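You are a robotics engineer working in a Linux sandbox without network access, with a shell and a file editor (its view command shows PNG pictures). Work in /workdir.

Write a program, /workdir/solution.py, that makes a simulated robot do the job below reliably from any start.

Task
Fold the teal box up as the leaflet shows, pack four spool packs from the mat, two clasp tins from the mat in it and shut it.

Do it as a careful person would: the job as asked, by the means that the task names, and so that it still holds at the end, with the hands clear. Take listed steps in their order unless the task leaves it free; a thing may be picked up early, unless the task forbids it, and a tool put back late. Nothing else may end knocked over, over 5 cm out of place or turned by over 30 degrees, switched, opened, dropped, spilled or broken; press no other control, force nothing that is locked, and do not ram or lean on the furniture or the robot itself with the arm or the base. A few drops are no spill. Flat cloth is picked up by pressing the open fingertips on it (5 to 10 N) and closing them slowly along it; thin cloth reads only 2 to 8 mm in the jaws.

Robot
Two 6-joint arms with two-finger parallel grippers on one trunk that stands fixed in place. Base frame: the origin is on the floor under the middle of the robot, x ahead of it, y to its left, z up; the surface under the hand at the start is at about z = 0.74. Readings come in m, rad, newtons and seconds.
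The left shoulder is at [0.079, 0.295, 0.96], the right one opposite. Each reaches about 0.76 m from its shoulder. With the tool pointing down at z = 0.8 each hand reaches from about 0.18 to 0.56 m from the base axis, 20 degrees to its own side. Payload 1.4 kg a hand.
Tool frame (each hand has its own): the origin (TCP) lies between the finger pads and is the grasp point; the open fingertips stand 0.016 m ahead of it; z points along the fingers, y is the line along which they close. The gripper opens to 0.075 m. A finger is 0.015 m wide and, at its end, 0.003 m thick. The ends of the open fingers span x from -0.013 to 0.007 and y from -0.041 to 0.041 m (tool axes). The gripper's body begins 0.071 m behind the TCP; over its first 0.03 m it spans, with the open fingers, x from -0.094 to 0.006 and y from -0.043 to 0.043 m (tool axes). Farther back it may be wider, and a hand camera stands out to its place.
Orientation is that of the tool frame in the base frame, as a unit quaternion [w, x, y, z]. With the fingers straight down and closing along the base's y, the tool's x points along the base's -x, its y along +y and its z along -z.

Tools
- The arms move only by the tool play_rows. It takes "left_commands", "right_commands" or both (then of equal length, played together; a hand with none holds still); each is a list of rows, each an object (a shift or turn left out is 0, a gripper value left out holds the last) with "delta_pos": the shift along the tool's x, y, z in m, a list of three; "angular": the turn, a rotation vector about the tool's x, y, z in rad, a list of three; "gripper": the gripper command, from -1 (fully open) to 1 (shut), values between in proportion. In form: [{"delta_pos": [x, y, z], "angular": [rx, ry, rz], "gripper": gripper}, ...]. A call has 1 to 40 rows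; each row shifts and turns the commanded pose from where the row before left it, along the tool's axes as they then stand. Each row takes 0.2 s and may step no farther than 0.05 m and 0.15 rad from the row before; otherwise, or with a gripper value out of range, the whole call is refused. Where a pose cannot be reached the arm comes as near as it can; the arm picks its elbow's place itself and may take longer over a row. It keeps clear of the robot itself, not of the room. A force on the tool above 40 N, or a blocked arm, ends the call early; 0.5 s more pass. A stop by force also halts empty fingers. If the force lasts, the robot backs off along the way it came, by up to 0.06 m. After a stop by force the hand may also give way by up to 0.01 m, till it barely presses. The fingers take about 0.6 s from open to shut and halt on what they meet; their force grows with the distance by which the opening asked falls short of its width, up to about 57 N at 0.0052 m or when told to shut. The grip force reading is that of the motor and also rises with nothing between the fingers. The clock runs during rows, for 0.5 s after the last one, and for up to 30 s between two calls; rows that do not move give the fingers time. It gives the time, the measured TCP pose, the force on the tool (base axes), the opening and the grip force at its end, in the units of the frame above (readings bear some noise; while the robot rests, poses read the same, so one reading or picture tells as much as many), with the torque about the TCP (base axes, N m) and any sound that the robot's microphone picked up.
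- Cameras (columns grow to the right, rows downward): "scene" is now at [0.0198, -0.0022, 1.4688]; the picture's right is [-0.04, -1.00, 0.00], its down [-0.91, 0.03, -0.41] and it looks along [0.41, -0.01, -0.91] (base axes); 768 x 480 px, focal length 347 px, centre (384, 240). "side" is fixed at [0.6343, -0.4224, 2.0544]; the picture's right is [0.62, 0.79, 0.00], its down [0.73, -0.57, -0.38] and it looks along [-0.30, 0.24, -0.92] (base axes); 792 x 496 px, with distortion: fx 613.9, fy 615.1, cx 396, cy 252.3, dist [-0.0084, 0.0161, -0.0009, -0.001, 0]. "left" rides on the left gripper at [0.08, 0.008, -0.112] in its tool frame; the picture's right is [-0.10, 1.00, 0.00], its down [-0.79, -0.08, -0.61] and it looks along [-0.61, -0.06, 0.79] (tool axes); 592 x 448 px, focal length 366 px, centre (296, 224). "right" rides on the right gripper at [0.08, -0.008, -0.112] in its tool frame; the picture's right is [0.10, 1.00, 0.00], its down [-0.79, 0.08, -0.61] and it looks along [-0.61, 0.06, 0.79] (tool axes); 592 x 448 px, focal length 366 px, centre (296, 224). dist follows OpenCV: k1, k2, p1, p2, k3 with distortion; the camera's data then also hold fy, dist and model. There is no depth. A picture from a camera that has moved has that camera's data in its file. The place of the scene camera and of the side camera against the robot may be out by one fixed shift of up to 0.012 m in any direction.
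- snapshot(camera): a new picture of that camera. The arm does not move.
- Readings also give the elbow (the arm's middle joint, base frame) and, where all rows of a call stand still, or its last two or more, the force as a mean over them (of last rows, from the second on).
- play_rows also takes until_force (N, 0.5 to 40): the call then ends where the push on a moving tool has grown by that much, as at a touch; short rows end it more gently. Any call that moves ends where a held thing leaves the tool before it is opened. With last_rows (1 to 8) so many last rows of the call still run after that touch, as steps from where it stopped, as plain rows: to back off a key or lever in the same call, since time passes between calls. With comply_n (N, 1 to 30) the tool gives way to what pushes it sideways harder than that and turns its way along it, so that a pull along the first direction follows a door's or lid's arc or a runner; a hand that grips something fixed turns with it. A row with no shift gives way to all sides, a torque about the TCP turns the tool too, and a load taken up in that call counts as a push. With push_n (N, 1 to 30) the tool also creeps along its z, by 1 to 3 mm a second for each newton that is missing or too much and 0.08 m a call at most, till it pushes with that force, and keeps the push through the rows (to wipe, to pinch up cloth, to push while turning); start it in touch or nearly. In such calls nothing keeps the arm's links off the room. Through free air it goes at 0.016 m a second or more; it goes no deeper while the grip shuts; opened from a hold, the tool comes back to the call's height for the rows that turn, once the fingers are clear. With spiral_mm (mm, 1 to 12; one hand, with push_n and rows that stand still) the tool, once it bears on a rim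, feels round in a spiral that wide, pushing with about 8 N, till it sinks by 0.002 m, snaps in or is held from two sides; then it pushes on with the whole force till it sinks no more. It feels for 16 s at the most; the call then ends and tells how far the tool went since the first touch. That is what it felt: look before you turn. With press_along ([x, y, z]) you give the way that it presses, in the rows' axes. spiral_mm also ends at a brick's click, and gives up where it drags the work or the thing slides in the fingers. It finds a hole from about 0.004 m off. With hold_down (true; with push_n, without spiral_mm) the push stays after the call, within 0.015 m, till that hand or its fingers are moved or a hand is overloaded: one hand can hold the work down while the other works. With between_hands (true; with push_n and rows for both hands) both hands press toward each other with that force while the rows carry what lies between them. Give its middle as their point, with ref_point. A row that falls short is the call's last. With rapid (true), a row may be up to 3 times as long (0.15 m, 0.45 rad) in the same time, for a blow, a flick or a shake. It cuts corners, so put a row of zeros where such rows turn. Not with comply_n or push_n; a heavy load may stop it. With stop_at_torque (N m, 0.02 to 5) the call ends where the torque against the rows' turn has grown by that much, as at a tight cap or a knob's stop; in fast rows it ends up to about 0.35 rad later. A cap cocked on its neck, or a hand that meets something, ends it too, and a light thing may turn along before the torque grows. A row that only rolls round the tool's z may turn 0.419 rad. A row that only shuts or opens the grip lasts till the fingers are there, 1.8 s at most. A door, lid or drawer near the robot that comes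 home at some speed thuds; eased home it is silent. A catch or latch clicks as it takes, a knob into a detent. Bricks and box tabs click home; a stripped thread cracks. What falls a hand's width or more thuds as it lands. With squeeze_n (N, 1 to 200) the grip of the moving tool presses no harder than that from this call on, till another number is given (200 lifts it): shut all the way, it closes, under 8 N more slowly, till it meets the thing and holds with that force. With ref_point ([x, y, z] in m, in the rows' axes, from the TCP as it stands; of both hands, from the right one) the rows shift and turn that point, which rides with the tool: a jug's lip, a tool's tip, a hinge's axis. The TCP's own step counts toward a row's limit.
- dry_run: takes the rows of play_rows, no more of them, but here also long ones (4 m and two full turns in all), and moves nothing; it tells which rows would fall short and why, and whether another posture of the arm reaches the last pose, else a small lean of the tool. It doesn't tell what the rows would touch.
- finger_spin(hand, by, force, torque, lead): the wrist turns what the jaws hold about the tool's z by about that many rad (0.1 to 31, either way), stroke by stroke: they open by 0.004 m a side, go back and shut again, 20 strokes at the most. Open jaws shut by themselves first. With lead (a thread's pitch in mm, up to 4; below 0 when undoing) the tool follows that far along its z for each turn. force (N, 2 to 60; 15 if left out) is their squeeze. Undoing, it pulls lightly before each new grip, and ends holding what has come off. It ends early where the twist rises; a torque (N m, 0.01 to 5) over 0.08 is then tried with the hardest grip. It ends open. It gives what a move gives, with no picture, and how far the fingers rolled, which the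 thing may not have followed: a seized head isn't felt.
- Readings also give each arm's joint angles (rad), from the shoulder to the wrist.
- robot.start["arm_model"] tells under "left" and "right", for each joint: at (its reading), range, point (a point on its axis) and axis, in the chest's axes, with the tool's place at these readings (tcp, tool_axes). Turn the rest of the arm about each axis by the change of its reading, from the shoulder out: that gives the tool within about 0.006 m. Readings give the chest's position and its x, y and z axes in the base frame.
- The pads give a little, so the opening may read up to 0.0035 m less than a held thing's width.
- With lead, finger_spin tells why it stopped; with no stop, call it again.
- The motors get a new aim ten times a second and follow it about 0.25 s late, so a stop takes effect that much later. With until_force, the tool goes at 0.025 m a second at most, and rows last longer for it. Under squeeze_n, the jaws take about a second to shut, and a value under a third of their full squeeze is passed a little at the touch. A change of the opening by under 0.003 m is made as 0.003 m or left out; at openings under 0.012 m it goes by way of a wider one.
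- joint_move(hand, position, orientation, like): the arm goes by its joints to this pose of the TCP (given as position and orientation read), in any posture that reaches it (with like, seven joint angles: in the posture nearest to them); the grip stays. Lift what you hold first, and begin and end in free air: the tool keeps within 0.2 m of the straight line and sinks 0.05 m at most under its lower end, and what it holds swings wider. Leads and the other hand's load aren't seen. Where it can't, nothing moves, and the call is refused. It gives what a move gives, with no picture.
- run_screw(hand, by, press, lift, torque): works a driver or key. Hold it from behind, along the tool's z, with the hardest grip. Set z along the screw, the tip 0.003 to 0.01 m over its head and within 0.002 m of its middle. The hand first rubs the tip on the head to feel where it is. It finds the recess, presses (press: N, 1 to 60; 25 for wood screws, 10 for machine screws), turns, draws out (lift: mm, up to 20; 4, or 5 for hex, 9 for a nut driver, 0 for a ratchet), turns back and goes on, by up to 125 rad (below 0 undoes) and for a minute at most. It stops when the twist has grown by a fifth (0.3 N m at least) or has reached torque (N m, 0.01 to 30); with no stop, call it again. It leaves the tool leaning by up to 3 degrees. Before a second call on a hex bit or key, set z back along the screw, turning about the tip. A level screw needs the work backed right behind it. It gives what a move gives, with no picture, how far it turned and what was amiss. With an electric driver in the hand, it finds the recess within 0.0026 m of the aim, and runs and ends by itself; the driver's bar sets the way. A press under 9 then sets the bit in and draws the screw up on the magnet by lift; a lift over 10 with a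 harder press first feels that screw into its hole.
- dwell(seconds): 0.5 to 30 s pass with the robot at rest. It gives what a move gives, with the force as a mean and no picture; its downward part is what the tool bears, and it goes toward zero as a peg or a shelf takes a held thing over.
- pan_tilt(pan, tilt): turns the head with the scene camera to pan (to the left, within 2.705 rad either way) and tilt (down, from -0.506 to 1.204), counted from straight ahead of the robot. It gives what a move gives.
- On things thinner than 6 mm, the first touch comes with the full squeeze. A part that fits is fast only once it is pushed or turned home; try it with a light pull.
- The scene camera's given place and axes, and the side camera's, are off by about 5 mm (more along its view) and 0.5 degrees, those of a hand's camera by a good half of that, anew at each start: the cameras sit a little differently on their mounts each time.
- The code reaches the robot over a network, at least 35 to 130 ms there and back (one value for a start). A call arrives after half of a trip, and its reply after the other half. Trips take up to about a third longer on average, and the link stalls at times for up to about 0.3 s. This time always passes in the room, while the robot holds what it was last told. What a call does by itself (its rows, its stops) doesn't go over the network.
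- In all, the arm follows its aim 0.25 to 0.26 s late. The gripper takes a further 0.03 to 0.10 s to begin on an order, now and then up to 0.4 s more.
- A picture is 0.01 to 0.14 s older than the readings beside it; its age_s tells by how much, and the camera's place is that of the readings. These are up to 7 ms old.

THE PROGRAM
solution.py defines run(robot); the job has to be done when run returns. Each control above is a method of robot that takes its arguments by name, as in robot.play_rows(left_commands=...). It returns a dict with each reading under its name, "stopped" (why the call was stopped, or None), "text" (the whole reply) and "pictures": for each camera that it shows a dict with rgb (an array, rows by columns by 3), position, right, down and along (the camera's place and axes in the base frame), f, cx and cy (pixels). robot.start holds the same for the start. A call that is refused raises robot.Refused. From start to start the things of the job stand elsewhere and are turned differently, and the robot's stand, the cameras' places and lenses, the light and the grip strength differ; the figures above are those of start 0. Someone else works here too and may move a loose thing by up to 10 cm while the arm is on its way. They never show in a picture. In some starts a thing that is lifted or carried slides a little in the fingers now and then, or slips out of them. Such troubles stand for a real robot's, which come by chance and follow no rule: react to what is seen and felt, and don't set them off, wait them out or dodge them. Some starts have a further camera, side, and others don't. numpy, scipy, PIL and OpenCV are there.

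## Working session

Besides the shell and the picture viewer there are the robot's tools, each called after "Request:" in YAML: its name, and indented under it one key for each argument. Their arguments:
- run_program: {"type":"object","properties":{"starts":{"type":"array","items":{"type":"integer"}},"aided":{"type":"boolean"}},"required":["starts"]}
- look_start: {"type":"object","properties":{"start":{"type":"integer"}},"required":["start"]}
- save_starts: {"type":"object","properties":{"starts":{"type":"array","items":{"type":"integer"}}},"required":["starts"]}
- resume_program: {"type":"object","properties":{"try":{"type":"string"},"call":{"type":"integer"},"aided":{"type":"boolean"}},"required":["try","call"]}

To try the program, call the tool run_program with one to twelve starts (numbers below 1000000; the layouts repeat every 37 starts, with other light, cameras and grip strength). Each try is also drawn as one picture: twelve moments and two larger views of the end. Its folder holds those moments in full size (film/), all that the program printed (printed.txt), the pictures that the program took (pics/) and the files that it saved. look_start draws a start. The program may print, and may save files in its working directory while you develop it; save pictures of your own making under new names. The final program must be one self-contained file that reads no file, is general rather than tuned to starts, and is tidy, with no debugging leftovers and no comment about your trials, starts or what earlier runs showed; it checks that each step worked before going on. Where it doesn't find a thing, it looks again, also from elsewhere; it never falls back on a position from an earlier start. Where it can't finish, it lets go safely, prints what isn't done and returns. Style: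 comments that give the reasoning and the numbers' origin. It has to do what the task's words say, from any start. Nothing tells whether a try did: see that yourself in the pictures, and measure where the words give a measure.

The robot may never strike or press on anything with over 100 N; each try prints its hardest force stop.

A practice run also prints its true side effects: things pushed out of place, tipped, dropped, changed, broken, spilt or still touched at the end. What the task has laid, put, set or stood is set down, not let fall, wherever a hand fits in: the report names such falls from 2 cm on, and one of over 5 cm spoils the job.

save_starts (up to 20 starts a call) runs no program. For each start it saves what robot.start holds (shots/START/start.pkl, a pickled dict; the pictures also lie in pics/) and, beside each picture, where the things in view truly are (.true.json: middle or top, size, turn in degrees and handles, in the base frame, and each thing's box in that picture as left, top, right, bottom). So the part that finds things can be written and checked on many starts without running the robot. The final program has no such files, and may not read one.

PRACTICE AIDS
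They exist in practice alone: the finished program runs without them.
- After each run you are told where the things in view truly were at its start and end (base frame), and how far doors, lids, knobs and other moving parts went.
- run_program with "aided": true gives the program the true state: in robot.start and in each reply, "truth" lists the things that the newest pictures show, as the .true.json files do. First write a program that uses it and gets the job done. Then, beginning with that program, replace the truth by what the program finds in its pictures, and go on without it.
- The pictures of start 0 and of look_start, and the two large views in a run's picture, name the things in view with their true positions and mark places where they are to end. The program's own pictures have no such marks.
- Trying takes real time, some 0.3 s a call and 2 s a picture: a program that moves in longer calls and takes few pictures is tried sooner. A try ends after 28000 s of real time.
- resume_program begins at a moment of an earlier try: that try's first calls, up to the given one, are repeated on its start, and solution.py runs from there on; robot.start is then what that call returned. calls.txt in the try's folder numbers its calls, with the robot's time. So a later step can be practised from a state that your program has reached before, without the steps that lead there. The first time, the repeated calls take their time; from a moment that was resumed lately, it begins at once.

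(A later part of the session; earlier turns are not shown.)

```bash
cd /workdir; ls; ls dev; cat mk.sh; wc -l dev/k0.py dev/l2.py dev/f4.py
```

```text
dev
mk.sh
pics
runs
shots
solution.py
start0
view
base0.py
e1.py
e10.py
e11.py
e12.py
e13.py
e14.py
e15.py
e16.py
e17.py
e18.py
e19.py
e2.py
e20.py
e21.py
e22.py
e23.py
e3.py
e4.py
e5.py
e6.py
e7.py
e8.py
e9.py
f1.py
f2.py
f3.py
f4.py
geo.py
k0.py
kin.py
l1.py
l2.py
m0.py
mock.py
mon.py
rect.py
summ.py
t0.py
t1.py
t10.py
t11.py
t12.py
t13.py
t2.py
t3.py
t4.py
t5.py
t6.py
t7.py
t8.py
t9.py
#!/bin/bash
# mk.sh start files...
s=$1; shift; cd /workdir; cat $(for f in "$@"; do echo dev/$f.py; done) > solution.py && python3 dev/mock.py $s | tail -${T:-2}
   36 dev/k0.py
  132 dev/l2.py
   89 dev/f4.py
  257 total
```

```bash
cd /workdir; cat dev/k0.py dev/l2.py
```

```text
import numpy as np, cv2, pickle, time
from scipy.spatial.transform import Rotation as Rot
D=np.radians
def quat_R(q): return Rot.from_quat([q[1], q[2], q[3], q[0]]).as_matrix()
def Rx(a): c,s=np.cos(a),np.sin(a); return np.array([[1,0,0],[0,c,-s],[0,s,c]])
def Ry(a): c,s=np.cos(a),np.sin(a); return np.array([[c,0,s],[0,1,0],[-s,0,c]])
def Rz(a): c,s=np.cos(a),np.sin(a); return np.array([[c,-s,0],[s,c,0],[0,0,1]])
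def rotvec(R): return Rot.from_matrix(R).as_rotvec()
def expm(v): return Rot.from_rotvec(v).as_matrix()
DOWN = np.array([[-1.,0,0],[0,1,0],[0,0,-1]])
BASE={'left':np.array([0.06,0.3,0.96]),'right':np.array([0.06,-0.3,0.96])}
TOOL0=np.array([[0,0,1.],[0,1,0],[-1,0,0]])
QLO=np.array([-2.58,-1.535,0.035-np.pi/2,-1.535,-1.535,-2.059]); QHI=np.array([2.58,2.059,3.054-np.pi/2,1.535,1.535,2.059])
def fk(h,q,full=False):
    R1=Rz(q[0]); p2=BASE[h]+R1@[0.02,0,0]; R2=R1@Ry(q[1]); p3=p2+R2@[0,0,0.264]
    R3=R2@Ry(q[2]); p4=p3+R3@[0.245,0,0.06]; R4=R3@Ry(q[3]); p5=p4+R4@[0.074,0,0]
    R5=R4@Rz(q[4]); R6=R5@Rx(q[5]); p=p5+R6@[0.1663,0,-0.044]
    if full: return p,R6@TOOL0,np.array([BASE[h],p2,p3,p4,p5,p5]),np.array([R1[:,2],R1[:,1],R1[:,1],R1[:,1],R4[:,2],R5[:,0]])
    return p,R6@TOOL0
def jac(h,q):
    p,R,P,A=fk(h,q,True); return np.vstack([np.cross(A,p-P).T,A.T])
L2=np.hypot(0.245,0.06); A2=np.arctan2(0.06,0.245)
def ik(h,p,R):
    w=p-R@[0.044,0,0.1663]-BASE[h]; q1=np.arctan2(w[1],w[0]); M=Rz(-q1)@R@TOOL0.T
    z=M[:,0]; q5=np.arcsin(np.clip(z[1],-1,1)); pitch=np.arctan2(-z[2],z[0])
    if pitch<-np.pi/2: pitch+=2*np.pi
    N=Rz(-q5)@Ry(-pitch)@M; q6=np.arctan2(N[2,1],N[1,1])
    r=np.hypot(w[0],w[1])-0.02-0.074*np.cos(pitch); zz=w[2]+0.074*np.sin(pitch); d=np.hypot(r,zz)
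    c=(0.264**2+d*d-L2*L2)/(2*0.264*d)
    if abs(c)>1: return None
    q2=np.arctan2(r,zz)-np.arccos(c)
    er,ez=r-0.264*np.sin(q2),zz-0.264*np.cos(q2); f=np.arctan2(-ez,er)+A2
    return np.array([q1,q2,f-q2,pitch-f,q5,q6])
def qread(h,r):
    a=r[h+'_joint angles']; s=1 if h=='right' else -1
    return np.array([s*a[0],a[1],a[3]-np.pi/2,a[4],-s*(a[5]-np.pi/2),s*a[6]])

FRIC=np.array([0.0085,0.022,0.020,0.021,0.020,0.014])
MR={'left':expm([-0.4966,-0.5472,1.6017]),'right':expm([-0.5334,-0.4836,1.4156])}
MT={'left':np.array([0.08,0.0078,-0.1115]),'right':np.array([0.08,-0.0078,-0.1115])}
SAG=np.array([0,0.0015,0.0005,0.009,0.009,0]); LASH=np.array([0.003,0.0005,0,0.001,0.001,0]); FLEX=np.array([0,0,0.001,0.008,0.010,0.010]); UP=np.array([0,0,1.])
KP=np.array([80,80,80,10,10,10.]); TIP=0.016; ZT=0.74
def gtorque(h,q):
    p,R,P,A=fk(h,q,True)
    com=np.array([(P[1]+P[2])/2,(P[2]+P[3])/2,(P[3]+P[4])/2,P[4],P[4]+R[:,2]*0.07]); m=np.array([1.2,0.9,0.45,0.4,0.7])*9.8
    out=np.zeros(6)
    for j in range(6):
        k=max(0,j-1); d=(m[k:,None]*(com[k:]-P[j])).sum(0); out[j]=A[j,1]*d[0]-A[j,0]*d[1]
    return out
class Arm:
    def __init__(s,h,r):
        s.h=h; s.dq=np.zeros(6); s.shift=np.zeros(3); s.mr=np.zeros(3); s.mt=np.zeros(3); s.dir=np.zeros(6); s.bias=np.zeros(6); s.wr=np.zeros(6)
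        s.read(r); s.cmd=(np.array(r[h+'_position']),quat_R(r[h+'_orientation'])); s.qdes=s.q.copy(); s.qcmd=s.q.copy(); s.gap=s.gap_now
        s.goal=s.pose()
    def read(s,r):
        h=s.h; s.q=qread(h,r); s.gap_now=r[h+'_finger_gap']; s.F=np.array(r[h+'_wrist_force']); s.gf=r[h+'_gripper_force']
        for _ in range(1):
            p,R=fk(h,s.q); J=jac(h,s.q); e=np.r_[np.array(r[h+'_position'])-p,rotvec(quat_R(r[h+'_orientation'])@R.T)]
            W=1/np.array([1e-4]*3+[1e-3]*3)**2; s.q=s.q+np.linalg.solve(J.T@(J*W[:,None])+np.eye(6)/5e-4**2,J.T@(W*e))
    def actual(s,q):
        q=q+s.dq+SAG*gtorque(s.h,q); J=jac(s.h,q)
        return q+J.T@np.linalg.solve(J@J.T+np.eye(6)*1e-4,np.r_[s.shift,0,0,0])
    def true_of(s,q,d=0):
        p,R=fk(s.h,s.actual(q)); return p+R[:,2]*TIP,R
    def pose(s):
        e=s.qcmd-s.q; return s.true_of(s.q-LASH*np.tanh(e/0.005)-FLEX*KP*e)
    def solve(s,p,R):
        q=ik(s.h,p-s.shift-R[:,2]*TIP,R)
        if q is None: return None
        q=q-s.dq; q=q-SAG*gtorque(s.h,q)
        for _ in range(2):
            p1,R1=s.true_of(q); w=rotvec(R@R1.T); q=q+np.linalg.solve(jac(s.h,q+s.dq),np.r_[p-p1-np.cross(w,R[:,2]*TIP),w])
        return q if q[2]>-0.92 and (q>QLO).all() and (q<QHI).all() else None
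    def row(s,q,gap,wr=None):
        if wr is not None: s.wr=wr
        push=0
        if s.wr.any():
            qa=s.actual(q); R=fk(s.h,qa)[1]; push=jac(s.h,qa).T@np.r_[s.wr[:3],s.wr[3:]+np.cross(R[:,2]*TIP,s.wr[:3])]*(1/KP+FLEX)
            tw=jac(s.h,q)@push; push=push*min(1,0.07/np.linalg.norm(tw[:3]),0.24/np.linalg.norm(tw[3:]))
        s.dir=np.clip(s.dir+(q-s.qdes)/0.003,-1,1); s.qdes=q
        s.qcmd=np.clip(q+(FRIC*(1+FLEX*KP)+LASH)*s.dir+s.bias+push,QLO,QHI); p,R=fk(s.h,s.qcmd); p0,R0=s.cmd
        d=R0.T@(p-p0); a=rotvec(R0.T@R); k=min(1,0.0495/(np.linalg.norm(d)+1e-9),0.148/(np.linalg.norm(a)+1e-9))
        d,a=d*k,a*k; s.cmd=(p0+R0@d,R0@expm(a)); s.gap=gap
        return {'delta_pos':d.tolist(),'angular':a.tolist(),'gripper':float(np.clip(1-2*gap/0.075,-1,1))}
LOG=[]
class Count:
    def __init__(s,r): s.__dict__.update(r=r,n=0)
    def __getattr__(s,k):
        def f(**kw): s.n+=1; return getattr(s.r,k)(**kw)
        return f
class Bot:
    def __init__(s,robot):
        s.r=Count(robot); s.last=robot.start; s.arm={h:Arm(h,robot.start) for h in('left','right')}; s.L=s.arm['left']; s.R=s.arm['right']
    @property
    def n(s): return s.r.n
    def save(s): pickle.dump({h:A.__dict__ for h,A in s.arm.items()},open(f'state{s.n}.pkl','wb'))
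    def load(s,run,n):
        import glob
        for h,d in pickle.load(open(glob.glob(f'/workdir/runs/{run}*/state{n}.pkl')[0],'rb')).items(): s.arm[h].__dict__.update(d)
        s.r.n=n
    def play(s,Q,**kw):
        n=max(len(v) for v in Q.values()); i0=0
        while i0<n:
            a={h+'_commands':[s.arm[h].row(*v[min(i,len(v)-1)]) for i in range(i0,min(n,i0+40))] for h,v in Q.items()}
            s.last=r=s.r.play_rows(**a,**kw)
            for A in s.arm.values(): A.read(r)
            odd=[(k,v) for k,v in r.items() if k not in KNOWN and 'allow a turn' not in k and not k.startswith(('left_','right_'))]
            if r['stopped'] or odd: print('   !',s.n,str(r['stopped'] or odd)[:90])
            if r['stopped'] or any('reach' in k for k,v in odd):
                for h,A in s.arm.items():
                    if h in Q: A.cmd=fk(h,A.q); A.qcmd=A.q.copy()
                if 'held thing' in str(r['stopped']): i0+=int(r['stopped'].split()[3]); continue
                for h in Q:
                    A=s.arm[h]; A.qdes=A.q.copy(); A.goal=A.pose(); A.dir[:]=0; A.wr=np.zeros(6)
                raise RuntimeError('stopped')
            i0+=40
        s.save(); return True
    def line(s,h,pts,v=0.015,w=0.09,gv=0.006):
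        A=s.arm[h]; p0,R0=A.goal; g0=A.gap; w0=A.wr; out=[]
        for t in pts:
            p,R=np.array(t[0],float),t[1]; g=t[2] if len(t)>2 else g0; a=rotvec(R0.T@R); w1=np.r_[t[3],0,0,0][:6] if len(t)>3 else np.zeros(6)
            n=max(1,int(np.ceil(max(np.linalg.norm(w1[:3]-w0[:3])/3,np.linalg.norm(p-p0)/v,np.linalg.norm(a)/w,abs(g-g0)/gv)-1e-6)))
            for i in range(1,n+1):
                q=A.solve(p0+(p-p0)*i/n,R0@expm(a*i/n))
                if q is None or (q<QLO).any() or (q>QHI).any(): raise RuntimeError(f'unreachable {h} {p} {q}')
                out.append((q,g0+(g-g0)*i/n,w0+(w1-w0)*i/n))
            p0,R0,g0,w0=p,R,g,w1
        A.goal=(p0,R0); return out
    def go(s,left=None,right=None,v=0.015,w=0.09,gv=0.006,**kw):
        Q={h:s.line(h,t if isinstance(t,list) else [t],v,w,gv) for h,t in(('left',left),('right',right)) if t is not None}
        return s.play({h:x+[x[-1]] for h,x in Q.items()},**kw)
    def jgo(s,left=None,right=None):
        Q={}
        for h,t in(('left',left),('right',right)):
            if t is None: continue
            A=s.arm[h]; q=t if isinstance(t,np.ndarray) else A.solve(np.array(t[0],float),t[1]); g=t[2] if not isinstance(t,np.ndarray) and len(t)>2 else A.gap
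            if q is None or (q<QLO).any() or (q>QHI).any(): raise RuntimeError(f'unreachable {h} {t} {q}')
            tw=jac(h,(q+A.qdes)/2)@(q-A.qdes); n=int(max(np.linalg.norm(tw[:3])/0.025,np.linalg.norm(tw[3:])/0.09))+3
            Q[h]=[(A.qdes+(q-A.qdes)*min(1,i/(n-1)),g,np.zeros(6)) for i in range(1,n+1)]; A.goal=A.true_of(q,0*q); A.bias[:]=0
        return s.play(Q)
    def trim(s,*hs,n=2):
        for _ in range(n):
            Q={}
            for h in hs:
                A=s.arm[h]; e=A.qdes+LASH*A.dir-A.q; use=np.abs(e)>np.array([.001,.0012,.0012,.003,.003,.005])
                if not use.any(): continue
                A.bias+=np.where(use,e,0); A.dir=np.where(use,np.sign(e),A.dir); Q[h]=[(A.qdes,A.gap)]*2
            if Q: s.play(Q)
    def snap(s,c): return s.r.snapshot(camera=c)['pictures'][c]
    def truth(s):
        T={t['name'][9:]:t for t in s.last.get('truth',[]) if t['name'].startswith('teal box')}
        b=T.get('',{}); B=true_frame(s) if b else None
        return (f"[{B.o[0]*1000:.0f} {B.o[1]*1000:.0f} {np.degrees(B.a):.0f}] "+(f"tilt{b.get('tilt')} " if b.get('tilt') else '') if b else '')+' '.join(f"{''.join(w[0] for w in k.split())}={t['now']:.0f}" for k,t in sorted(T.items()) if 'now' in t and abs(t['now'])>1.5)
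    def say(s,tag,h):
        A=s.arm[h]; p,R=A.pose(); print(s.n,tag,'e',((p-A.goal[0])*1000).round().astype(int),'g%.1f/%.0f'%(A.gap_now*1000,A.gf),'F',A.F.round().astype(int),s.truth())
KNOWN={'arm_model','stops so far','stopped','text','clock','chest position','chest axes','head pan, tilt','truth','pictures'}
PARK={'left':np.array([0.6,0.1,0,1.4,0,0]),'right':np.array([-0.7,0.1,0,1.4,0,0])}
def cal9(b):
    b.R.dq=D([0.28,-1.52,0.1,-5.94,0.32,-2.74]); b.R.shift=np.array([-24.05,0,-0.4])/1000; b.R.mr=D([-0.43,0.13,0.16]); b.R.mt=np.array([-0.2,-2.8,-0.3])/1000
    b.L.dq=D([0.61,-0.95,-0.19,0.18,-1.88,-5.81]); b.L.shift=np.array([-1.3,5.2,-1.7])/1000; b.L.mr=D([-0.05,0.01,-0.08]); b.L.mt=np.array([-2.85,1,1.1])/1000
    for A in b.arm.values(): A.goal=A.pose()
def tool(z,x):
    z=np.array(z,float); z/=np.linalg.norm(z); x=np.array(x,float); x-=z*(x@z); x/=np.linalg.norm(x); return np.array([x,np.cross(z,x),z]).T
class Frame:
    def __init__(s,x,y,a): s.o=np.array([x,y,ZT]); s.a=a; s.R=Rz(a); s.u,s.v,s.z=s.R.T
    def p(s,u,v,z): return s.o+s.R@[u,v,z]
def true_frame(b):
    t=[t for t in b.last['truth'] if t['name']=='teal box'][0]; return Frame(t['centre'][0],t['centre'][1],D(t['yaw']%360-180))
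```

```bash
cd /workdir; cat dev/f4.py dev/e23.py; cat dev/mock.py
```

```text
def ang(b,name): return ([t['now'] for t in b.last['truth'] if t['name']=='teal box '+name]+[0])[0]
OPEN=0.078
class Crease:
    def __init__(s,o,e,x,L,lean=0,dmax=0.055):
        s.dmax=dmax
        s.o,s.e,s.L=np.array(o),np.array(e),L; s.a=np.cross(e,UP); s.R0=tool(-UP,x); s.sy=np.sign(s.R0[:,1]@e); s.R0=s.R0@Ry(D(lean))
    def at(s,d,t,g,N=0,dz=0,cmd=None,k=1,H=0):
        """inner tip d inside the hinge, tilt t (deg), true gap g"""
        R=expm(s.a*D(t))@s.R0; half=R[:,1]*s.sy*g/2; F=-UP*N-s.e*H
        return (s.o-s.e*d+UP*(0.003+dz+0.002*max(0,np.sin(D(t))))+half,R,max(0,(g if cmd is None else cmd)-0.003),np.r_[F,np.cross(-half*k,F)])
    def tip(s,A):
        p,R=A.pose(); g=A.gap_now+0.003; q=p-R[:,1]*s.sy*g/2-s.o
        return -q@s.e,q[2],np.degrees(np.arctan2(R[:,1]@UP*s.sy,R[:,1]@s.e*s.sy)),g
    def roll(s,d,th0,t0,tmax):
        """(angle, tilt, gap) along which the outer pad carries the panel without sliding"""
        def rel(th): a=D(th); return s.L*np.cos(a)+0.0015*np.sin(a)+d,s.L*np.sin(a)-0.0015*np.cos(a)-0.0015
        x,z=rel(th0); over=max(0,z*np.cos(D(t0))-x*np.sin(D(t0))); out=[]
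        for th in np.arange(th0,186,1.):
            x,z=rel(th); t=np.degrees(np.arctan2(z,x)-np.arcsin(min(1,over/np.hypot(x,z))))
            if t>tmax and th-tmax<62 and over<0.029: break
            t=min(tmax,max(t,th-75,out[-1][1] if out else -9)); g=x*np.cos(D(t))+z*np.sin(D(t))
            if th-t>90:
                r=d*np.sin(D(t))/np.sin(D(th-t)); g=d*np.cos(D(t))+r*np.cos(D(th-t))+0.0015
                if (r<0.02 and th-t>94) or r>s.L-0.005: break
            out.append((th,t,g))
        return np.array(out)
def tell(b,C,tag,h):
    A=b.arm[h]; d,z,t,g=C.tip(A); print(b.n,tag,'d%.0f z%.0f t%.1f g%.1f/%.0f F%.0f'%(d*1000,z*1000,t,g*1000,A.gf,np.linalg.norm(A.F)),b.truth())
def most(A,C,t1):
    while t1>0 and any(A.solve(*C.at(d,t1+2,g)[:2]) is None for d in(0.005,0.045) for g in(0.02,0.06)): t1-=2
    return t1
def stroke(b,h,C,th0,goal,tmax,first=False,hold=3.0):
    A=b.arm[h]; go=lambda x,**kw: b.go(**{h:x},**kw); z=-0.004; flat=th0<4.5; low=th0<10
    t0,k0,N,H,S=(-3,0.2,16,2,15) if flat else (-3,0.2,14,3,13) if low else (1,1,13,4,12)
    out=C.L*np.cos(D(th0))+0.0015*np.sin(D(th0)); d=min(OPEN-0.006-out,0.016 if flat else C.dmax); g0=min(OPEN,d+out+0.007)
    if first: b.jgo(**{h:C.at(d,t0,g0,0,0.025+C.L*np.sin(D(th0)))})
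    go(C.at(d,t0,g0,0,0.008),v=0.01,gv=0.012); e1=C.tip(A)[0]-d
    go([C.at(d-e1,t0,g0,0,z),C.at(d-e1,t0,g0,N,z,k=k0)],v=0.008); d=C.tip(A)[0]; g=d+out
    if low: go([C.at(d,t0,g0,N,z,k=k0,cmd=min(2*g-g0,g)-0.006)]*3,gv=0.005,squeeze_n=S)
    else: go([C.at(d,t0,g,N,z,H=2)]+[C.at(d,t0,g,N,z,cmd=g-0.008,H=2)]*2,gv=0.004,squeeze_n=9)
    tell(b,C,'shut(d%.0f)'%(d*1000),h); d,_,_,g=C.tip(A); de=g-out
    if th0>28: de=min(d,g-0.005); th0=np.degrees(np.arccos(min(1,(g-de-0.001)/C.L)))
    P=C.roll(de,th0,max(t0,-2.5),tmax); P=P[P[:,0]<=(28 if flat else goal)]
    n=int(max(abs(P[-1,1]-t0)/(3.5 if flat else 5),(P[-1,0]-th0)/9))+1; W=P[np.linspace(0,len(P)-1,n+1).astype(int)[1:]]
    W=[C.at(d,t,g,N,z,cmd=g-(0.007 if flat else 0.005 if th-t<75 else 0.002),H=H,k=1 if th<110 else 0.3) for th,t,g in W]
    go(W+[W[-1]]*int((2 if flat else hold)/0.2),gv=1,w=0.11,squeeze_n=12 if P[-1,0]>100 else S); tell(b,C,' top(%.0f,%.0f,%.0f)'%tuple(P[-1]*[1,1,1000]),h)
    A.gap=A.gap_now; th,t,g=P[-1]; d=C.tip(A)[0]
    go([C.at(d,t*0.8,min(OPEN,g+0.025),N/3,z),C.at(d,t*0.5,OPEN,0,0.003),C.at(d,2,OPEN,0,0.006)],gv=0.012,w=0.14,squeeze_n=200); tell(b,C,'   off',h)
    return th
def fold(b,h,mk,goal,want,tcap=40,truth=None):
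    A=b.arm[h]; tmax=most(A,mk(),tcap); print('tmax',tmax); th0=truth() if truth else 0
    if th0>=want: return
    for k in range(7):
        if th0>=want: break
        top=stroke(b,h,mk(),th0,goal,tmax,first=k==0); th0=truth() if truth else 0.6*top if top>38 else 6
    p,R=A.goal; b.go(**{h:(p+UP*0.07,R)},v=0.025)
def start(robot):
    b=Bot(robot); cal9(b); b.jgo(left=PARK['left'],right=PARK['right']); b.r.pan_tilt(pan=-0.2,tilt=1.152); b.snap('scene'); b.jgo(right=PARK['right']); return b
def carry(b,h,B,T,side=-1,v=0.0,wall=81,xs=-1):
    A=b.arm[h]; off=0.035/np.tan(D(wall))
    def at(F,z,g,o=0): return (F.p((0.0965+o)*side,v,z),tool(-UP,F.v*xs),g)
    b.jgo(**{h:at(B,0.075,0.05,off)}); b.go(**{h:[at(B,0.03,0.05,off),at(B,0.03,0)]},gv=0.012,squeeze_n=25)
    b.go(**{h:at(T,0.03,0)},v=0.012,w=0.05); b.go(**{h:[at(T,0.03,0.045,off/2),at(T,0.08,0.045,off/2)]},gv=0.012,squeeze_n=200); b.say('carried',h)
    if type(b.r.r).__name__=='Mock': b.r.r.place(T)
class Ear:
    def __init__(s,B,su,sv,flip):
        s.P,s.Q=B.u*su,-B.v*sv; s.o=B.p(0.0965*su,0.083*sv,0.003); s.flip=flip; s.pin=s.o-0.028*s.P+0.026*s.Q
    def at(s,psi,g,N=0,dz=0,cmd=None,t=5):
        e=s.P*np.cos(D(psi))-s.Q*np.sin(D(psi)); a=np.cross(e,UP); R=expm(a*D(t))@tool(-UP,a*s.flip)@Ry(D(-22)); half=(e*np.cos(D(t))+UP*np.sin(D(t)))*g/2; F=-UP*N
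        return (s.pin+UP*dz+half,R,max(0,(g if cmd is None else cmd)-0.003),np.r_[F,np.cross(-half,F)])
    def tip(s,A):
        p,R=A.pose(); y=R[:,1]*np.sign(R[:,1]@(s.P*0.42-s.Q*0.9)); return p-y*(A.gap_now+0.003)/2
EARPATH=((30,0.076),(50,0.068),(70,0.056),(90,0.042),(100,0.030))
def ear(b,h,B,su,sv,N=9):
    A=b.arm[h]; go=lambda x,**kw: b.go(**{h:x},**kw); z=-0.004
    def margin(E):
        Q=[A.solve(*E.at(p,g,0,dz)[:2]) for p,g in EARPATH for dz in(0,0.075)]
        return -9 if any(q is None for q in Q) else min(min(q[2]+0.92,(q-QLO).min(),(QHI-q).min()) for q in Q)
    E=max((Ear(B,su,sv,f) for f in(1,-1)),key=margin); print('ear',su,sv,E.flip,margin(E))
    b.jgo(**{h:E.at(30,0.076,0,0.075)}); go(E.at(30,0.076,0,0.008),v=0.012); e=E.tip(A)-E.pin; e[2]=0; pin=E.pin.copy(); E.pin=pin-e
    go([E.at(30,0.076,0,z),E.at(30,0.076,N,z)],v=0.008); b.say('pinned %s'%((E.tip(A)-pin)*1000).round(),h)
    go([E.at(p,g,N,z) for p,g in EARPATH[1:]],w=0.11,gv=0.008); b.say('swept %s'%((E.tip(A)-pin)*1000).round(),h)
    go([E.at(100,0.012,N,z,cmd=0.004)]*16,gv=0.006,squeeze_n=6); b.say('held %s'%((E.tip(A)-pin)*1000).round(),h)
    A.gap=A.gap_now; go([E.at(100,0.05,N/2,z),E.at(100,0.05,0,0.005),E.at(100,0.05,0,0.08)],gv=0.012,v=0.02,squeeze_n=200); b.say('off',h)
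def begin(robot,run,n):
    np.set_printoptions(precision=4,suppress=True,linewidth=200)
    mock=type(robot).__name__=='Mock'
    if mock or not run: return start(robot),mock
    b=Bot(robot); cal9(b); b.load(run,n); return b,mock
def tell(b,C,tag,h):
    A=b.arm[h]; d,z,t,g=C.tip(A); print(b.n,tag,'d%.1f z%.1f t%.1f g%.1f/%.0f H%.0f N%.0f'%(d*1000,z*1000,t,g*1000,A.gf,A.F@C.e,A.F[2]),b.truth())
def lift(b,h,C,th0,N,S,H,step=7,tmax=40):
    A=b.arm[h]; go=lambda x,**kw: b.go(**{h:x},**kw); z=-0.004; t0=-3; out=C.L*np.cos(D(th0)); d=OPEN-0.006-out; g0=OPEN; k=0.2; print('--',N)
    b.jgo(**{h:C.at(d,t0,g0,0,0.03)})
    go(C.at(d,t0,g0,0,0.008),v=0.01,gv=0.012); e1=C.tip(A)[0]-d
    go([C.at(d-e1,t0,g0,0,z),C.at(d-e1,t0,g0,N,z,k=k)],v=0.008); d=C.tip(A)[0]; g=d+out
    go([C.at(d,t0,g0,N,z,k=k,cmd=2*g-g0-0.006)]*3,gv=0.005,squeeze_n=S); tell(b,C,'shut',h)
    d,_,_,g=C.tip(A); P=C.roll(g-out,th0,-2.5,tmax)
    for th,t,g in P[step::step]:
        go(C.at(d,t,g,N,z,cmd=g-0.015,H=H),gv=1,w=0.06,squeeze_n=S); tell(b,C,' (%.0f,%.0f,%.1f)'%(th,t,g*1000),h)
        if A.gap_now+0.003<g-0.012: break
    A.gap=A.gap_now; go([C.at(d,t*0.8,OPEN,N/2,z),C.at(d,2,OPEN,2,z/2),C.at(d,2,OPEN,0,0.006),C.at(d,2,OPEN,0,0.04)],gv=0.012,w=0.14,squeeze_n=200); tell(b,C,'off',h)
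def run(robot):
    b,mock=begin(robot,'047',85); h='right'
    if mock: b.r.r.place(Frame(0.36,-0.15,0))
    def far(l=0): B=true_frame(b); return Crease(B.p(0.0965,-0.05,0),B.u,B.v,0.053,l)
    lift(b,h,far(),5,16,12,3,step=5)
    lift(b,h,far(),ang(b,'left side'),16,12,3,step=7)
# kinematic stand-in for the robot: catches unreachable poses and typos before a real try
import sys,pickle,json,glob,copy,numpy as np
ns={}; exec(open('/workdir/dev/k0.py').read(),ns)
class Mock:
    class Refused(Exception): pass
    def __init__(s,n):
        s.start=pickle.load(open(f'/workdir/shots/{n}/start.pkl','rb')); th={}
        for f in glob.glob(f'/workdir/shots/{n}/pics/*.true.json'):
            for t in json.load(open(f))['things']: th[t['name'],tuple(t.get('centre',t.get('top',[])))]=t
        s.start['truth']=list(th.values()); s.r=dict(s.start); s.n=0; s.rows=0
        s.pose={h:[np.array(s.r[h+'_position']),ns['quat_R'](s.r[h+'_orientation'])] for h in('left','right')}
    def play_rows(s,**kw):
        s.n+=1
        for h in('left','right'):
            for row in kw.get(h+'_commands') or []:
                p,R=s.pose[h]; s.pose[h]=[p+R@row['delta_pos'],R@ns['expm'](row['angular'])]; s.r[h+'_finger_gap']=(1-row['gripper'])*0.0375
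            p,R=s.pose[h]; q=ns['ik'](h,p,R); k=1 if h=='right' else -1
            s.r[h+'_position']=p.tolist(); s.r[h+'_orientation']=np.roll(ns['Rot'].from_matrix(R).as_quat(),1).tolist()
            s.r[h+'_joint angles']=[k*q[0],q[1],0,q[2]+np.pi/2,q[3],-k*q[4]+np.pi/2,k*q[5]]
        s.r['stopped']=None; s.r['pictures']={}; return dict(s.r)
    def place(s,T):
        for t in s.start['truth']:
            if t['name']=='teal box': t['centre']=list(T.o); t['yaw']=np.degrees(T.a)+180
    def snapshot(s,camera): return {'pictures':s.start['pictures']}
    def pan_tilt(s,**k): return dict(s.r)
    def dwell(s,**k): return dict(s.r)
if __name__=='__main__':
    import runpy,os; os.makedirs('/tmp/mock',exist_ok=True); os.chdir('/tmp/mock')
    m=Mock(int(sys.argv[1])); G={}; exec(compile(open('/workdir/solution.py').read().replace('+s.bias+push','+s.bias').replace('FRIC=np.array(','FRIC=0*np.array('),'solution.py','exec'),G); G['run'](m); print('calls',m.n)
```

View /workdir/start0/pics/000_scene.png

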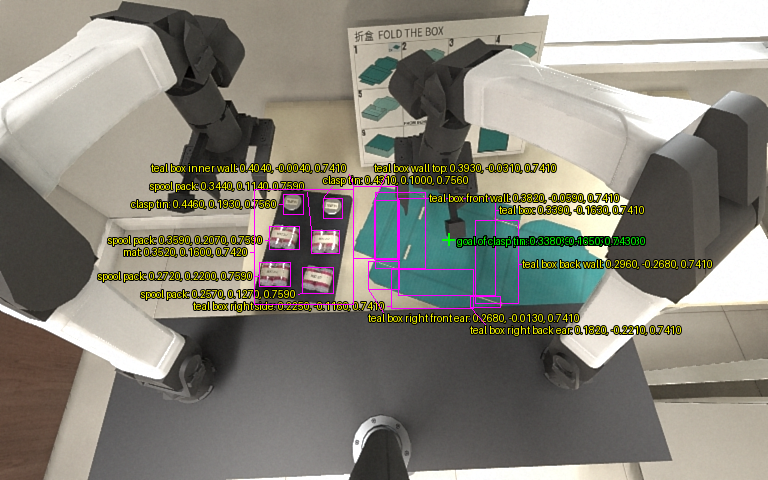

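```bash
cd /workdir; cat dev/m0.py; cat dev/mon.py; ls runs | tail -20; ls runs/049_start9; ls runs/049_start9/film | head -20; ls view
```

```text
exec(open('/workdir/dev/k0.py').read())
np.set_printoptions(precision=4,suppress=True,linewidth=200)
HALF=np.array([(0.0355,0.1973),(0.038,0.2002),(0.069,0.2002),(0.071,0.1973),(0.0906,0.1973),(0.0935,0.1463),(0.0935,0.1400),(0.098,0.1400),(0.098,0.092),(0.0965,0.0845),(0.0995,0.0845),(0.0995,0.1424),(0.1375,0.1424),(0.1475,0.124),(0.1475,0.0835),(0.1495,0.0835),
 (0.1495,-0.0835),(0.1475,-0.0835),(0.1475,-0.124),(0.1375,-0.1424),(0.0995,-0.1424),(0.0995,-0.0845),(0.0965,-0.0845),(0.0965,-0.14),(0.093,-0.14),(0.093,-0.146),(0.101,-0.1474),(0.110,-0.153),(0.1194,-0.164),(0.1367,-0.1946),(0.1367,-0.2778),(0.093,-0.295),(0.093,-0.303),(0.0876,-0.303),(0.0757,-0.3473)])
OUT=np.vstack([HALF,HALF[::-1]*[-1,1]])
SLOTS=[np.array([(s*0.035,0.0772),(s*0.0715,0.0772),(s*0.0715,0.082),(s*0.035,0.082)])[::-s] for s in (1,-1)]
def cam_R(c): return np.array([c['right'],c['down'],c['along']]).T
def project(c,P,R=None,t=None):
    R=cam_R(c) if R is None else R; t=c['position'] if t is None else t
    X=(P-t)@R; z=np.maximum(X[...,2],1e-3); return np.stack([c['cx']-0.5+c['f']*X[...,0]/z,c['cy']-0.5+c['f']*X[...,1]/z],-1)
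def tealness(rgb):
    a=rgb.astype(np.float32); return (a[...,1]+a[...,2])/2-a[...,0]
def toworld(uv,pose,z=0.743):
    c,s=np.cos(pose[2]),np.sin(pose[2]); return np.c_[pose[0]+c*uv[:,0]-s*uv[:,1],pose[1]+s*uv[:,0]+c*uv[:,1],np.full(len(uv),z)]
def samples(polys,step=0.004):
    P=[];N=[];I=[]
    for k,poly in enumerate(polys):
        for i in range(len(poly)):
            a,b=poly[i],poly[(i+1)%len(poly)]; L=np.linalg.norm(b-a); n=int(L/step)
            for j in range(n):
                P.append(a+(b-a)*(j+.5)/n); d=(b-a)/L; N.append([-d[1],d[0]]); I.append((k,i))
    return np.array(P),np.array(N),np.array(I)
def search(T,V,px,nrm,rng,thr=8):
    s=np.arange(-rng-3,rng+3.01,0.5); X=px[:,None]+nrm[:,None]*s[None,:,None]; X=X.astype(np.float32)
    t=cv2.remap(T,X[...,0],X[...,1],cv2.INTER_LINEAR,borderValue=np.nan); v=cv2.remap(V,X[...,0],X[...,1],cv2.INTER_LINEAR)
    g=np.nan_to_num(t[:,4:-8]-t[:,8:-4],nan=0); g=np.where(v[:,12:]>0,g,0); ss=s[6:-6]
    k=np.argmax(g*np.exp(-(ss/rng)**2*0.5),1).clip(1,len(ss)-2); i=np.arange(len(k)); a,b,c=g[i,k-1],g[i,k],g[i,k+1]
    off=ss[k]+0.5*np.clip(0.5*(a-c)/np.minimum(a-2*b+c,-1e-6),-1,1)
    return off,b>thr
def fitcam(c,pose,P2,N2,R=None,t=None,ranges=(40,40,25,15,8,4,3,3)):
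    T=cv2.GaussianBlur(tealness(c['rgb']),(0,0),0.7); V=((c['rgb'][...,0]>95)|(T>15)).astype(np.float32)
    R=cam_R(c) if R is None else R; u,_,vt=np.linalg.svd(R); R=u@vt; t=c['position'].copy() if t is None else t
    P=toworld(P2,pose); Pn=toworld(P2+N2*1e-4,pose); Pt=toworld(P2+N2[:,::-1]*[1,-1]*1e-4,pose); x=np.zeros(6); R0,t0=R,t
    for rg in ranges:
        px=project(c,P,R,t); tn=project(c,Pt,R,t)-px; n=tn[:,::-1]*[1,-1]; n/=np.linalg.norm(n,axis=1)[:,None]; n*=np.sign(((project(c,Pn,R,t)-px)*n).sum(1))[:,None]
        off,ok=search(T,V,px.clip(-1000,2000),n,rg); ok&=((P-t)@R)[:,2]>0.02
        tg=px+n*off[:,None]
        for it in range(5):
            f=lambda x:((project(c,P,R0@expm(x[:3]),t0+x[3:])-tg)*n).sum(1)
            r=f(x); J=np.array([(f(x+np.eye(6)[i]*1e-5)-r)/1e-5 for i in range(6)]).T
            sg=max(0.5,rg/4); w=ok/(1+(r/sg)**2)/sg**2*0.2; L=np.diag(1/np.array([.06]*3+[.015]*3)**2)
            Hh=J.T@(J*w[:,None])+L; x=x-np.linalg.solve(Hh,J.T@(w*r)+L@x)
        R,t=R0@expm(x[:3]),t0+x[3:]
    r=f(x); return R,t,r,ok,np.linalg.inv(Hh),tg
import sys,glob,cv2,numpy as np
# usage: mon.py run cam(s) [first last] [cols] -> view/a.png
run=glob.glob(f'/workdir/runs/{sys.argv[1]}*')[0]; cams=sys.argv[2].split(',')
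a,b=(int(sys.argv[3]),int(sys.argv[4])) if len(sys.argv)>4 else (1,9999); cols=int(sys.argv[5]) if len(sys.argv)>5 else 3
fs=[f for f in sorted(glob.glob(run+'/pics/*.png')) if f.split('_')[-1][:-4] in cams and a<=int(f.split('/')[-1].split('_')[0])<=b]
w=min(592,1776//cols); h=int(w*448/592); ims=[]
for f in fs:
    im=cv2.imread(f)
    if 'scene' in f: im=im[110:362,218:551]
    if 'side' in f: im=im[150:440,240:623]
    im=cv2.resize(im,(w,h),interpolation=cv2.INTER_CUBIC if im.shape[1]<w else cv2.INTER_AREA); cv2.putText(im,f.split('/')[-1][:-4],(3,16),0,0.55,(0,255,255),2); ims.append(im)
while len(ims)%cols: ims.append(ims[0]*0)
cv2.imwrite('/workdir/view/a.png',np.vstack([np.hstack(ims[i:i+cols]) for i in range(0,len(ims),cols)])); print(len(fs))
030_start9
031_start9
032_start9
033_start9
034_start9
035_start9
036_start9
037_start9
038_start9
039_start9
040_start9
041_start9
042_start9
043_start9
044_start9
045_start9
046_start9
047_start9
048_start9
049_start9
calls.txt
film
film.png
printed.txt
solution.py
state100.pkl
state101.pkl
state102.pkl
state103.pkl
state86.pkl
state87.pkl
state88.pkl
state89.pkl
state90.pkl
state91.pkl
state92.pkl
state93.pkl
state94.pkl
state95.pkl
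state96.pkl
state97.pkl
state98.pkl
state99.pkl
00_106s.png
01_112s.png
02_123s.png
03_130s.png
04_138s.png
05_146s.png
06_155s.png
07_164s.png
08_172s.png
09_181s.png
10_192s.png
11_194s.png
a.png
b.png
poses9.pkl
res.pkl
res28.pkl
```

```bash
cd /workdir; ls pics | head; ls runs/001*/pics runs/002*/pics runs/003*/pics runs/004*/pics runs/005*/pics 2>/dev/null | head -80; cat runs/049_start9/printed.txt | head -30
```

```text
runs/003_start0/pics:
000_left.json
000_left.png
000_right.json
000_right.png
000_scene.json
000_scene.png
000_side.json
000_side.png
003_scene.json
003_scene.png
004_side.json
004_side.png
006_right.json
006_right.png
009_right.json
009_right.png
011_right.json
011_right.png
013_right.json
013_right.png
015_right.json
015_right.png

runs/004_start0/pics:
000_left.json
000_left.png
000_right.json
000_right.png
000_scene.json
000_scene.png
000_side.json
000_side.png
026_right.json
026_right.png
028_right.json
028_right.png
031_right.json
031_right.png
033_right.json
033_right.png
035_right.json
035_right.png
038_right.json
038_right.png
040_right.json
040_right.png
042_right.json
042_right.png
045_right.json
045_right.png

runs/005_start1/pics:
000_left.json
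000_left.png
000_right.json
000_right.png
000_scene.json
000_scene.png
000_side.json
000_side.png

runs/005_start2/pics:
000_left.json
000_left.png
000_right.json
000_right.png
000_scene.json
000_scene.png
000_side.json
000_side.png
-- 16
89 shut d14.5 z3.4 t-2.0 g69.7/7 H8 N16 [365 -149 0] ls=6 rs=76
90  (10,1,69.5) d16.0 z2.4 t1.7 g69.2/15 H9 N16 [365 -149 0] ls=11 rs=76
91  (15,5,69.2) d14.7 z2.8 t5.6 g68.8/13 H8 N14 [365 -149 0] ls=16 rs=76
92  (20,9,68.8) d14.4 z3.0 t9.3 g68.3/10 H8 N14 [365 -149 0] ls=20 rs=76
93  (25,13,68.3) d13.6 z3.4 t13.2 g67.9/7 H8 N12 [365 -149 0] ls=26 rs=76
94  (30,17,67.7) d9.6 z3.3 t17.1 g54.9/0 H4 N8 [363 -150 0] ls=10 rs=76
95 off d15.7 z37.8 t1.6 g77.6/0 H-2 N-4 [363 -149 0] ls=10 rs=76
-- 16
99 shut d14.2 z3.5 t-2.4 g70.1/7 H4 N16 [366 -149 0] ls=10 rs=76
100  (17,3,69.6) d15.3 z2.5 t2.9 g69.0/10 H8 N15 [366 -149 0] ls=17 rs=76
101  (24,8,68.9) d7.5 z3.6 t9.1 g60.2/5 H8 N13 [363 -150 -1] ls=22 rs=76
102  (31,13,68.0) d2.4 z3.4 t14.4 g53.8/4 H8 N10 [361 -150 -1] ls=26 rs=76
103 off d16.9 z38.5 t1.4 g77.8/0 H-1 N-3 [360 -149 -1] ls=9 rs=76
```

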